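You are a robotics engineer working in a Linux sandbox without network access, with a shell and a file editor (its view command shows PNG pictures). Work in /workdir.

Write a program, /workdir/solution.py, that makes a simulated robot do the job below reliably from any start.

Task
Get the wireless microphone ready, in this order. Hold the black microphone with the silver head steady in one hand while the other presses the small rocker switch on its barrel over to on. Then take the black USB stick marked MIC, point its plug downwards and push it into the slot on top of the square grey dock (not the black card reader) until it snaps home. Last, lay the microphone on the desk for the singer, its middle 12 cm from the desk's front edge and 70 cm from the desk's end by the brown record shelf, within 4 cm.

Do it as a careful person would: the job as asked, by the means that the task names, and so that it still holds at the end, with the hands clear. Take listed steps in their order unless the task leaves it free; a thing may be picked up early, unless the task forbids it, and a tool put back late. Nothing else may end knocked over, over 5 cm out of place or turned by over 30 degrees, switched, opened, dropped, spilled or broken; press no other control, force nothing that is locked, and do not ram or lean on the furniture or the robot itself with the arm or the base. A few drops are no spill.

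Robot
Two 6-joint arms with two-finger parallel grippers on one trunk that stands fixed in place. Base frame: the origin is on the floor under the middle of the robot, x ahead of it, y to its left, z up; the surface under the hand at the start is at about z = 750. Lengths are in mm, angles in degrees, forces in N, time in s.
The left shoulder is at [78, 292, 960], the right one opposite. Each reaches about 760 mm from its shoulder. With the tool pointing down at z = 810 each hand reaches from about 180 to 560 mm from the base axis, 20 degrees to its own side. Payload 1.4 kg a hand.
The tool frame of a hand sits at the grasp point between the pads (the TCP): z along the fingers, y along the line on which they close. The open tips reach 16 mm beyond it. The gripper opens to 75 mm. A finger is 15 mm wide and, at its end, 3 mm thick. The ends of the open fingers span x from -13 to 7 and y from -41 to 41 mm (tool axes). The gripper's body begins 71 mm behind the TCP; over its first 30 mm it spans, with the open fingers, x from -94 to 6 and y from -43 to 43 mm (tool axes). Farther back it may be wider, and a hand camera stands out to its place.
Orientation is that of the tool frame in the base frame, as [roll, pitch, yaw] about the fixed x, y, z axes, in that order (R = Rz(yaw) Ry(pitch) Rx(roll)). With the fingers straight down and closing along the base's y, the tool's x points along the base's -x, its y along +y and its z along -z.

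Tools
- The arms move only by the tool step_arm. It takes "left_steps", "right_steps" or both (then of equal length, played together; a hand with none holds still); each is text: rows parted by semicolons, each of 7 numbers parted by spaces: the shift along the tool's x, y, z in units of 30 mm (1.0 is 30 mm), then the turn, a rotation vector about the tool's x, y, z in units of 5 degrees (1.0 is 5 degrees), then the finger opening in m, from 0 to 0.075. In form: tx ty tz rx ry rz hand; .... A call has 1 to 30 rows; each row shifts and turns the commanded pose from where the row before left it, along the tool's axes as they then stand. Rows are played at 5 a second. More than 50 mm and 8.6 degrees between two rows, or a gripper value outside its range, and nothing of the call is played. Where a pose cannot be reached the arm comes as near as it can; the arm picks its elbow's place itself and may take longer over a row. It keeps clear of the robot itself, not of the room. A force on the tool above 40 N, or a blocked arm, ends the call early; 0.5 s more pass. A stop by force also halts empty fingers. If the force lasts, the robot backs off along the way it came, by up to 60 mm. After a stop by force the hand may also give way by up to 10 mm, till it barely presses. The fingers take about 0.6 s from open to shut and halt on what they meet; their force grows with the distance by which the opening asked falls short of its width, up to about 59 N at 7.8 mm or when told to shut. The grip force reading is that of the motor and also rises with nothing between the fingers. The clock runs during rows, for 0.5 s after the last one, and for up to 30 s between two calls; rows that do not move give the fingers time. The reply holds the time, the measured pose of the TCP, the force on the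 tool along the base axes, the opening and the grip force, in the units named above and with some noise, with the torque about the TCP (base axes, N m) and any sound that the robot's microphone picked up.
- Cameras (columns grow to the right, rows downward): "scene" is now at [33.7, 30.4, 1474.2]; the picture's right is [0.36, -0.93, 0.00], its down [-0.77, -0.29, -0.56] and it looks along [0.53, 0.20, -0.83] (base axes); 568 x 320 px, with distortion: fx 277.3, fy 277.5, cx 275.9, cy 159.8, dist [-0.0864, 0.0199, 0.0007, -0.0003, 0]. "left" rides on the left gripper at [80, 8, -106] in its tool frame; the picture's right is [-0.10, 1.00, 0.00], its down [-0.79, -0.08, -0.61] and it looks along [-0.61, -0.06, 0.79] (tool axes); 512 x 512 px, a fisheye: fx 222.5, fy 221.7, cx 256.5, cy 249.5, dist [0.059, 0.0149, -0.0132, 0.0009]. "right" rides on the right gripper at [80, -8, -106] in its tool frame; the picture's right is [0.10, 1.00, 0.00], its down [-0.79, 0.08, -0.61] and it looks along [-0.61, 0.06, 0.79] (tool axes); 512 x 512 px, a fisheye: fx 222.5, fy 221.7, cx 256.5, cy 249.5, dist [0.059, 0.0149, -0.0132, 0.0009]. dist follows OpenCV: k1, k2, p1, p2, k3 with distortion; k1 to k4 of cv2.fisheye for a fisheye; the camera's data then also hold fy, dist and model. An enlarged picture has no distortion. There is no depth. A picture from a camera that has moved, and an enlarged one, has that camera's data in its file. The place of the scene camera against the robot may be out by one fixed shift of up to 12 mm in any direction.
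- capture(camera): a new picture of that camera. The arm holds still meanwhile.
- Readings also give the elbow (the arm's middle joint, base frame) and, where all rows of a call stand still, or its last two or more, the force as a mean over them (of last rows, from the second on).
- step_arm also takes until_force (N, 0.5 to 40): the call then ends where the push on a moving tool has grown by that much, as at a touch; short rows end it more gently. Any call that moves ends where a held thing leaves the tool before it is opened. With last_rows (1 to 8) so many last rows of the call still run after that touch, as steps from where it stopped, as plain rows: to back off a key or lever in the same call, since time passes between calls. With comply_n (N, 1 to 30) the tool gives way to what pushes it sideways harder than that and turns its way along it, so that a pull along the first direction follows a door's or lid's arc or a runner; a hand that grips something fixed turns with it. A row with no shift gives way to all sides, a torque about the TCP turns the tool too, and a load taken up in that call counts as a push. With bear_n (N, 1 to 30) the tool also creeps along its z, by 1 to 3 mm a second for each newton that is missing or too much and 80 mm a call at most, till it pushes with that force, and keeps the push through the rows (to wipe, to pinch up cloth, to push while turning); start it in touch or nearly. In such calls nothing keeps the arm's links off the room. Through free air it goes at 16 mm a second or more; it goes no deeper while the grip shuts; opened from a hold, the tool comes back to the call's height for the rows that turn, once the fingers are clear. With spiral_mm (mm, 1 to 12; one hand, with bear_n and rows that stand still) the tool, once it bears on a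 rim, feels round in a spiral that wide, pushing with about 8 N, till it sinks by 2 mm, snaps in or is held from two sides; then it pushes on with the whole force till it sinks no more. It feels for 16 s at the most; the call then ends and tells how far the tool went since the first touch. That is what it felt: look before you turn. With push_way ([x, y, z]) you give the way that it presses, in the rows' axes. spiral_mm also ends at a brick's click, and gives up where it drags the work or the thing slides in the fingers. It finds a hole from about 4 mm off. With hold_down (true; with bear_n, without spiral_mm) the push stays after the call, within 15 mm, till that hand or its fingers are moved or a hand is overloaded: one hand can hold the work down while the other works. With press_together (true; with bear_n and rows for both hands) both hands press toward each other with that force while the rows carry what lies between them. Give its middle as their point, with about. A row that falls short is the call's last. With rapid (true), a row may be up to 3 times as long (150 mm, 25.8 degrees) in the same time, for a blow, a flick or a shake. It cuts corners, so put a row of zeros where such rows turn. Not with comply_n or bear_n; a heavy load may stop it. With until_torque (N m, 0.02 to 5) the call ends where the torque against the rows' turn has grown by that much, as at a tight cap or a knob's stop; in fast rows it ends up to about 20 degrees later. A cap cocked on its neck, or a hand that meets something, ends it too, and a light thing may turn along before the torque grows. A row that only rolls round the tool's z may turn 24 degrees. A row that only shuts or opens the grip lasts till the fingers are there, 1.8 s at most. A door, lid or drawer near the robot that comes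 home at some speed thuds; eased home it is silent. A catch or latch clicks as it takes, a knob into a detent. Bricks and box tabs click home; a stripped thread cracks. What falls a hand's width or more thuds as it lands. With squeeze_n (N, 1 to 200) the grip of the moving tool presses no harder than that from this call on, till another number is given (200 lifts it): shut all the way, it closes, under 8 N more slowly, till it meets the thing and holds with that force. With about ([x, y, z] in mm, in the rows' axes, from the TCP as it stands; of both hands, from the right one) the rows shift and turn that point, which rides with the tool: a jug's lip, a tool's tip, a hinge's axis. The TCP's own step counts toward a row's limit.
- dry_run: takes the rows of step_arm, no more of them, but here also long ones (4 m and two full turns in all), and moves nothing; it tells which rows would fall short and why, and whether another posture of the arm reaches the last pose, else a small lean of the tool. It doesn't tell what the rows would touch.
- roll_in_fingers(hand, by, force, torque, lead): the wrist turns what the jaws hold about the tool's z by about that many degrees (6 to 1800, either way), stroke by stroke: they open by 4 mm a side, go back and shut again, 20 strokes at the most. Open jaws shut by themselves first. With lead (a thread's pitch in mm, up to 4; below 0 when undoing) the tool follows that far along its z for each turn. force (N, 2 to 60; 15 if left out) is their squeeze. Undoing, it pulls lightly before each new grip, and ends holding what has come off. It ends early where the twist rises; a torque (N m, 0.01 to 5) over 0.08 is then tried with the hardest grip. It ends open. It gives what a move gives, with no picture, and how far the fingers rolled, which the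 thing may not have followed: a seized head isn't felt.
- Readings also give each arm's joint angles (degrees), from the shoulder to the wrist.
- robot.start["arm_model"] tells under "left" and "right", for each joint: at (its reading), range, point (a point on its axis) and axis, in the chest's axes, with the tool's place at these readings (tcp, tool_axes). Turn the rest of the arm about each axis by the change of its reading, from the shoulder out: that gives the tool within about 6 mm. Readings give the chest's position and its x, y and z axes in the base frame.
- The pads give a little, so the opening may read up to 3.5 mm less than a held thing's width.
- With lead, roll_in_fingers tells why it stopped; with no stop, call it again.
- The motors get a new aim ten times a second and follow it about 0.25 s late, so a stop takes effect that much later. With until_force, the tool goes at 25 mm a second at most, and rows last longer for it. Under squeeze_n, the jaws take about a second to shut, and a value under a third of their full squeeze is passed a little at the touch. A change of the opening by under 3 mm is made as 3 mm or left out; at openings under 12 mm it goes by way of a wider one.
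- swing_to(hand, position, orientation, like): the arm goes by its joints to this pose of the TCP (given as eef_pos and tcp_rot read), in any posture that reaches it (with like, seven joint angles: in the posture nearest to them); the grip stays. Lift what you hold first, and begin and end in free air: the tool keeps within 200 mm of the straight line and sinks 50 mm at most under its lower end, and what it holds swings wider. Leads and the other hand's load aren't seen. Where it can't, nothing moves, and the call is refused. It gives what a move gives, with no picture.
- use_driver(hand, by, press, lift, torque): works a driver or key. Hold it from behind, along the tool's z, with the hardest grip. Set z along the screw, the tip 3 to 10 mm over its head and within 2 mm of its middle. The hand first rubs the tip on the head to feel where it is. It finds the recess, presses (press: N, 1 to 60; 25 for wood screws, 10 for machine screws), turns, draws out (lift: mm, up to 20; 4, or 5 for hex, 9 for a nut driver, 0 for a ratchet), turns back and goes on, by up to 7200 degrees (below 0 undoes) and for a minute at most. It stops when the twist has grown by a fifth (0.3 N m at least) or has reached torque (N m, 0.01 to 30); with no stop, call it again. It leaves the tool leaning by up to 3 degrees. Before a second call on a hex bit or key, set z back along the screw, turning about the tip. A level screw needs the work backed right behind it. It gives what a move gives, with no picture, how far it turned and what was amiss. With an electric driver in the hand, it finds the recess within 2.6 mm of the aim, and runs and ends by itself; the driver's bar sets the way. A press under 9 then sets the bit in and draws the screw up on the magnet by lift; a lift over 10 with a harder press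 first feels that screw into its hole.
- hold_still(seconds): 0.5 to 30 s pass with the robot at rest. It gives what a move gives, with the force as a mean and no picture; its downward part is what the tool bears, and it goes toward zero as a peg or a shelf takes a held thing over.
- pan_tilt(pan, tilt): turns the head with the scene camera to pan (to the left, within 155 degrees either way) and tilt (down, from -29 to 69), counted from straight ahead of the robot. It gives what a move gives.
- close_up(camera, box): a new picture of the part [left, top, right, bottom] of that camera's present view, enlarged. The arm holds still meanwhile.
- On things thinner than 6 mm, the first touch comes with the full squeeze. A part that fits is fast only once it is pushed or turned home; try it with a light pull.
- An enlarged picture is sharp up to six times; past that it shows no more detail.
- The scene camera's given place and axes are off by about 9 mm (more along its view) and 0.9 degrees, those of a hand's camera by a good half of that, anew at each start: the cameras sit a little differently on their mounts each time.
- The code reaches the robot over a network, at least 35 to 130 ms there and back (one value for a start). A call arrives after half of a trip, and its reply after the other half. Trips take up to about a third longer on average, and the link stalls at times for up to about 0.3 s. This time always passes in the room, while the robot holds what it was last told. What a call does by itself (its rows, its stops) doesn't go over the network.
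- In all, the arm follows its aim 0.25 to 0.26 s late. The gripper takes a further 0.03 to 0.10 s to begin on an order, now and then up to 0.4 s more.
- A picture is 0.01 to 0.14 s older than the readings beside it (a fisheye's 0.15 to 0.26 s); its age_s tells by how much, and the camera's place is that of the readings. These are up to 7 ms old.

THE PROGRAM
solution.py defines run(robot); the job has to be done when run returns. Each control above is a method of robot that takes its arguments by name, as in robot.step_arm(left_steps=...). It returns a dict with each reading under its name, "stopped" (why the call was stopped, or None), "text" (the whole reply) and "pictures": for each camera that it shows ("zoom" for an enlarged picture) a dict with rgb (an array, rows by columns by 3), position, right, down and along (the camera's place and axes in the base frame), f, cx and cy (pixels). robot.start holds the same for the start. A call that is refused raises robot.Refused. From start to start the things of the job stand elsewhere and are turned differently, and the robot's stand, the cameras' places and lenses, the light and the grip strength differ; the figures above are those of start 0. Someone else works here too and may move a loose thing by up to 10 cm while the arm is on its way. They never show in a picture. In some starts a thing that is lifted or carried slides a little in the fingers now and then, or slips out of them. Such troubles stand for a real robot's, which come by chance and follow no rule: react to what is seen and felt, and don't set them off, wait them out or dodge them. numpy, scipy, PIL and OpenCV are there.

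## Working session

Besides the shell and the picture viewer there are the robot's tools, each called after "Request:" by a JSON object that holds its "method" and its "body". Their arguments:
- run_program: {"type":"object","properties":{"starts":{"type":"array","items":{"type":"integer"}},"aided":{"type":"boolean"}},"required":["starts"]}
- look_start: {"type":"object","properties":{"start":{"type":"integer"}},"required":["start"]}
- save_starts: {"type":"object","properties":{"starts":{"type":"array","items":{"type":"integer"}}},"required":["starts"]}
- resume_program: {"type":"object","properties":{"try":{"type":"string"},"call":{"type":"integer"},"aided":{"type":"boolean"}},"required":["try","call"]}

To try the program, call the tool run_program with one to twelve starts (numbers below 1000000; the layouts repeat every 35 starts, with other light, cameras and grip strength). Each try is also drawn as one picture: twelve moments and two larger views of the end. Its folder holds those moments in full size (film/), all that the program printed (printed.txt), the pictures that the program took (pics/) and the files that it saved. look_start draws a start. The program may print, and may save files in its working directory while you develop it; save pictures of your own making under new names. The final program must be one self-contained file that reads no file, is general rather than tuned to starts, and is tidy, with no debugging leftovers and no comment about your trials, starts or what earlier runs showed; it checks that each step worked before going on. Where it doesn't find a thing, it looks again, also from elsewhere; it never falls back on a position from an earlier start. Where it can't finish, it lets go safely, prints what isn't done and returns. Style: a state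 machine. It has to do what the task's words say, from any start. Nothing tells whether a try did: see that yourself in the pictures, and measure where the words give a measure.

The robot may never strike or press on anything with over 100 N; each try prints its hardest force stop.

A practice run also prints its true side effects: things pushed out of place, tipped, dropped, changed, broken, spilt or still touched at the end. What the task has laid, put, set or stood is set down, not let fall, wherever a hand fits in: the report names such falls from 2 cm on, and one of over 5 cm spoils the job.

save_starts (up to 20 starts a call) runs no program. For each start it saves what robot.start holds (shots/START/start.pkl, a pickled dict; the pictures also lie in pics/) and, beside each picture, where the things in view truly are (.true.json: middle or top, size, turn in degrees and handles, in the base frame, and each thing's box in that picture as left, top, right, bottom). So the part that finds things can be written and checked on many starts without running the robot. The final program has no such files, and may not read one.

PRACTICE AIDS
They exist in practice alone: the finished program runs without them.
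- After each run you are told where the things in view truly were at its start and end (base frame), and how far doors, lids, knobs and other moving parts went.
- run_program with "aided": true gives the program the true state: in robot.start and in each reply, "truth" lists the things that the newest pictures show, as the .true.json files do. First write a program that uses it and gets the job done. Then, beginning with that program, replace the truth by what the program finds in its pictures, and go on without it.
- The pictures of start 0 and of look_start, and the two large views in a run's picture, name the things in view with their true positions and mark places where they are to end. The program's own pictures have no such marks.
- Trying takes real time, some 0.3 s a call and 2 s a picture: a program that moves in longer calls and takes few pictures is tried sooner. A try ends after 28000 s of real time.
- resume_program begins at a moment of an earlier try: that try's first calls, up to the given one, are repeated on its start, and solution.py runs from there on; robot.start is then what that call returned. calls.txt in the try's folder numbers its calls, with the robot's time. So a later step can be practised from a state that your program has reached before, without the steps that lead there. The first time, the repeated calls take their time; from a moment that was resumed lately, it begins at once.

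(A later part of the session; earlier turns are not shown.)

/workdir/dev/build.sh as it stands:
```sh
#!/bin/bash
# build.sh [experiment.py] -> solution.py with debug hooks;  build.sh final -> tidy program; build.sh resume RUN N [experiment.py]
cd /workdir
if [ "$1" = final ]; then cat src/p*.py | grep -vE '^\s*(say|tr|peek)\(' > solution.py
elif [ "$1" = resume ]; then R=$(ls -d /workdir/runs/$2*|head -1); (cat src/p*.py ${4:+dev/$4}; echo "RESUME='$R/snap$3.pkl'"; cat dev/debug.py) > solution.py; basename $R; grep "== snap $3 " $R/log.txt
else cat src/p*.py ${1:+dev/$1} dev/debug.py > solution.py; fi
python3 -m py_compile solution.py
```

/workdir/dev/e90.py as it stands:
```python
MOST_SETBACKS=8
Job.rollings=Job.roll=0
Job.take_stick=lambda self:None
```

```bash
cd /workdir && grep -vE '^[0-9]+ [0-9.]+ [lr] n' runs/083_start133/log.txt | grep -v '# travel\|# goal\|find dock\|find MIC\|# touch\|mic grips' | cut -c1-130 | sed 's/  */ /g'; dev/build.sh resume 082_start133 25 e90.py
```

```text
== snap 0 survey call 62 t 123.7
# find microphone [569.8 119.5 771.5] 0.96 (array([550.5, 81.7, 771.5]), -62, 0)
# roll 135.0
== snap 1 gauge_cameras call 68 t 125.9
== snap 2 roll_mic call 68 t 125.9
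 fit 0 mic 0.97 [-12.8 1.9 4.9] [ 0.1 0. -0.2]
 fit 1 mic 0.98 [-0.6 -1.4 -0.1] [-0.2 -0.1 -0. ]
== snap 3 survey call 111 t 214.2
# find microphone [550.5 81.7 771.5] 0.92 (array([542.5, 98.1, 771.5]), -60, 0)
# roll 78.64246677986937
== snap 4 gauge_cameras call 117 t 216.4
== snap 5 roll_mic call 117 t 216.4
 fit 2 mic 0.92 [0.4 1.3 2.1] [-0.1 -0.1 0.3]
 fit 3 mic 0.94 [ 0.2 1.1 -1.4] [-0. 0. 0.2]
== snap 6 survey call 155 t 296.1
# find microphone [542.5 98.1 771.5] 0.94 (array([542.7, 101.8, 771.5]), -60, 0)
# roll 0.38611283564537796
== snap 7 gauge_cameras call 161 t 298.3
== snap 8 take_mic call 161 t 298.3
 fit 4 mic 0.97 [ 0.3 -2.6 -1.2] [-0.7 -0.5 -0.6]
 fit 5 mic 0.90 [-0.3 -0.2 -0.4] [ 0.2 0.1 -0.1]
== snap 9 offer_mic call 176 t 329.9
 fit 6 mic 0.89 [-14.3 -2.1 -6.4] [ 2.5 1.8 -0.3]
 fit 7 mic 0.87 [-1. 0.9 0.5] [1.6 1.4 0.5]
 fit 8 off 0.93 [-0.3 -0.3 -0.8] [-1.5 1.9 -0.4]
 fit 9 on 0.51 [-2.5 1.6 -0.7] [-2.6 3.5 -0.7]
== snap 10 press_switch call 184 t 345.6
 fit 10 mic 0.82 [0.6 1.9 1.5] [0.4 0.3 0.2]
 fit 11 off 0.91 [-0.5 -1. -1.3] [-2.1 2.7 -0.5]
 fit 12 on 0.53 [-1.8 1. -0.9] [-2. 2.6 -0.5]
 fit 13 mic 0.77 [1.2 2. 1.1] [-0. -0. -0.]
 fit 14 off 0.96 [-0.3 -0.5 -1.2] [ 0.9 -1.3 0.3]
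 fit 15 on 0.43 [-0.2 -0.5 -0.6] [ 1.7 -2.3 0.5]
# tip [-1. 1.8 4.2]
 fit 16 mic 0.89 [-0. 1. -1.3] [3.2 2.7 1.7]
 fit 17 off 0.54 [-0.3 -1.7 -0.5] [-1.3 1.6 -0.1]
 fit 18 on 0.92 [0.4 0.4 0.2] [ 3.5 -4.6 0.4]
== snap 11 return_mic call 205 t 368.1
== snap 12 survey call 218 t 401.0
# find microphone [542.7 101.8 771.5] 0.96 (array([550.7, 100.9, 771.5]), -59, 0)
# roll 7.290985916846988
== snap 13 take_stick call 224 t 403.2
082_start133
== snap 25 survey call 242 t 466.8
```

Request:
{"method": "resume_program", "body": {"try": "082_start133", "call": 242}}

```text
start 133: the program ran to its end; ended at 738 s after 163 calls; force stops 0; side effects: none; picture: runs/084_start133/film.png
truly, at the start (base frame, mm): wireless microphone middle [557.0, 137.0, 772.0], turned -135.0 degrees; microphone switch middle [552.0, 159.0, 787.0], turned to -10.0 degrees (shut -10.0, open 10.0); usb dock middle [598.0, -44.0, 764.0], turned -52.0 degrees; desk front top [173.0, -315.0, 750.0], turned -135.0 degrees; pitch wheel middle [417.0, -368.0, 790.0], turned to -0.0 degrees (shut -40.0, open 40.0); modulation wheel middle [396.0, -389.0, 790.0], turned to -0.0 degrees (shut 0.0, open 80.0); volume slider middle [374.0, -412.0, 813.0], slid to 22.0 (shut 0.0, open 44.0); octave down button middle [461.0, -409.0, 807.0], slid to -0.0 (shut 0.0, open 2.0); octave up button middle [440.0, -431.0, 807.0], slid to -0.0 (shut 0.0, open 2.0); first octave c key middle [358.0, -442.0, 799.0], turned to -0.0 degrees (shut 0.0, open 3.0); midi keyboard power switch middle [418.0, -454.0, 808.0], turned to 10.0 degrees (shut -10.0, open 10.0); first octave d key middle [341.0, -462.0, 799.0], turned to -0.0 degrees (shut 0.0, open 3.0); first octave c sharp key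 middle [373.0, -473.0, 804.0], turned to -0.0 degrees (shut 0.0, open 3.0); first octave e key middle [322.0, -480.0, 799.0], turned to -0.0 degrees (shut 0.0, open 3.0); first octave d sharp key middle [353.0, -494.0, 804.0], turned to -0.0 degrees (shut 0.0, open 3.0); first octave f key middle [307.0, -493.0, 799.0], turned to -0.0 degrees (shut 0.0, open 3.0)
truly, at the end (base frame, mm): wireless microphone middle [545.0, 125.0, 772.0], turned 1.0 degrees; usb dock middle [598.0, -44.0, 764.0], turned -52.0 degrees; desk front top [173.0, -315.0, 750.0], turned -135.0 degrees; first octave b key middle [254.0, -548.0, 799.0], turned to -0.0 degrees (shut 0.0, open 3.0); first octave a key middle [273.0, -531.0, 799.0], turned to -0.0 degrees (shut 0.0, open 3.0); second octave c key middle [242.0, -563.0, 799.0], turned to -0.0 degrees (shut 0.0, open 3.0); first octave g key middle [291.0, -512.0, 799.0], turned to -0.0 degrees (shut 0.0, open 3.0); first octave a sharp key middle [286.0, -564.0, 804.0], turned to -0.0 degrees (shut 0.0, open 3.0); first octave g sharp key middle [305.0, -544.0, 804.0], turned to -0.0 degrees (shut 0.0, open 3.0); second octave d key middle [224.0, -583.0, 799.0], turned to -0.0 degrees (shut 0.0, open 3.0); second octave c sharp key middle [257.0, -594.0, 804.0], turned to -0.0 degrees (shut 0.0, open 3.0); first octave f key middle [307.0, -493.0, 799.0], turned to -0.0 degrees (shut 0.0, open 3.0); first octave f sharp key middle [324.0, -524.0, 804.0], turned to -0.0 degrees (shut 0.0, open 3.0); second octave e key middle [205.0, -601.0, 799.0], turned to -0.0 degrees (shut 0.0, open 3.0); second octave d sharp key middle [237.0, -615.0, 804.0], turned to -0.0 degrees (shut 0.0, open 3.0); first octave e key middle [322.0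, -480.0, 799.0], turned to -0.0 degrees (shut 0.0, open 3.0)
truly, parts that move: microphone switch turns from -10 (shut) to 10 (open) degrees: -10 at the start, -10 to 10 on the way, 10 at the end; pitch wheel turns from -40 (shut) to 40 (open) degrees: -0 at the start, -0 to -0 on the way, -0 at the end; modulation wheel turns from 0 (shut) to 80 (open) degrees: -0 at the start, -0 to -0 on the way, -0 at the end; volume slider slides from 0 (shut) to 44 (open) mm: 22 at the start, 22 to 22 on the way, 22 at the end; octave down button slides from 0 (shut) to 2 (open) mm: -0 at the start, -0 to -0 on the way, -0 at the end; octave up button slides from 0 (shut) to 2 (open) mm: -0 at the start, -0 to -0 on the way, -0 at the end; first octave c key turns from 0 (shut) to 3 (open) degrees: -0 at the start, -0 to -0 on the way, -0 at the end; midi keyboard power switch turns from -10 (shut) to 10 (open) degrees: 10 at the start, 10 to 10 on the way, 10 at the end
done: switch the microphone on
NOT done: plug the MIC stick into the dock
NOT done: lay the microphone at the singer's place
```

```bash
cd /workdir && grep -vE '^[0-9]+ [0-9.]+ [lr] n' runs/084_start133/log.txt | grep -v '# travel\|# goal\|find dock\|find MIC\|# touch\|mic grips' | cut -c1-130 | sed 's/  */ /g'
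```

```text
== snap 0 survey call 242 t 466.8
# find microphone [551.5 120.2 771.5] 0.94 (array([552.8, 126.1, 771.5]), -59, 0)
# roll -55.08339775841037
== snap 1 gauge_cameras call 248 t 469.1
== snap 2 roll_mic call 248 t 469.1
 fit 0 mic 0.97 [ 1.6 -0.1 0.9] [ 0.1 -0. -0.9]
 fit 1 mic 0.97 [-0. 0.1 -1.1] [-0.1 -0. 0.2]
== snap 3 survey call 278 t 532.9
# find microphone [552.8 126.1 771.5] 0.93 (array([555.6, 122.4, 771.5]), -64, 0)
# roll 47.33750161750631
== snap 4 gauge_cameras call 284 t 535.1
== snap 5 roll_mic call 284 t 535.1
 fit 2 mic 0.95 [-0. 0.6 0.8] [0.4 0.2 0.3]
 fit 3 mic 0.95 [-0.1 0.3 -1.4] [-0. 0. 0.2]
== snap 6 survey call 314 t 599.8
# find microphone [555.6 122.4 771.5] 0.95 (array([556.2, 123. , 771.5]), -64, 0)
# roll -1.0123032463695927
== snap 7 gauge_cameras call 320 t 602.0
== snap 8 take_mic call 320 t 602.0
 fit 4 mic 0.97 [-0.5 -0.8 -0.3] [-0.9 -0.4 -0.1]
 fit 5 mic 0.88 [ 0.3 0.3 -0.7] [-0. -0. 0.2]
== snap 9 offer_mic call 333 t 632.1
 fit 6 mic 0.97 [-16.8 0.1 -3.8] [ 3.3 1.4 -0.1]
 fit 7 mic 0.90 [-0.2 0.5 -0.4] [-0.2 -0. 0.2]
 fit 8 off 0.93 [-0.4 -0.1 -0.7] [-0.5 1.2 -0.3]
 fit 9 on 0.53 [-2.3 2.2 -0.8] [-1.6 3.7 -0.8]
== snap 10 press_switch call 341 t 647.9
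 fit 10 mic 0.87 [1.3 2.8 1.4] [0.2 0.2 0.4]
 fit 11 off 0.91 [-1. -0.3 -1.3] [-1. 2.4 -0.5]
 fit 12 on 0.49 [-1.1 2.4 -0.6] [ 0.2 -0.6 0.1]
 fit 13 mic 0.78 [2.3 0.7 0.9] [-0.1 -0.1 -0.1]
 fit 14 off 0.91 [-0.5 -0. -1. ] [ 0.6 -1.5 0.4]
 fit 15 on 0.56 [-0.5 -0. -0.4] [ 0.9 -2.3 0.6]
# tip [-0.6 1.6 3.7]
 fit 16 mic 0.76 [-2.3 -2.4 -5.8] [ 9.9 3.7 -2.5]
 fit 17 off 0.93 [ 0.1 -1.7 -0.6] [ 0.8 -1.8 0. ]
 fit 18 on 0.60 [-0.5 -0.6 -0.3] [ 1.4 -3.4 0.1]
== snap 11 press_switch call 364 t 672.5
 fit 19 mic 0.80 [ 1.5 1.7 -2. ] [1.1 0.5 0.3]
 fit 20 off 0.92 [ 0.2 -1. -0.7] [ 0.3 -0.7 -0. ]
 fit 21 on 0.50 [1.4 0.3 0.6] [ 3.4 -7.9 -0.2]
 fit 22 mic 0.75 [0.4 2.4 0.2] [0.1 0. 0.1]
 fit 23 off 0.94 [ 0.6 -0.9 -0.4] [ 0.6 -1.3 -0. ]
 fit 24 on 0.50 [ 0.3 -1. -0.1] [ 0.3 -0.8 0. ]
# tip [-0.7 -0.2 5.1]
 fit 25 mic 0.79 [-3.4 -0.3 -3.3] [ 3.3 1.4 -0.8]
 fit 26 off 0.56 [ 0.2 -2.9 -0.5] [-1.5 3.6 0.3]
 fit 27 on 0.91 [-0.3 -1.3 -0.7] [-1.1 2.6 0.2]
== snap 12 return_mic call 386 t 695.4
== snap 13 survey call 399 t 729.0
# find microphone [556.2 123. 771.5] 0.95 (array([559.9, 123.3, 771.5]), -64, 0)
# roll 6.067404414265949
== snap 14 take_stick call 405 t 731.2
```

```bash
cd /workdir; rm -rf src_ctx14a; cp -r src src_ctx14a; dev/build.sh
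```

```text
(no output)
```

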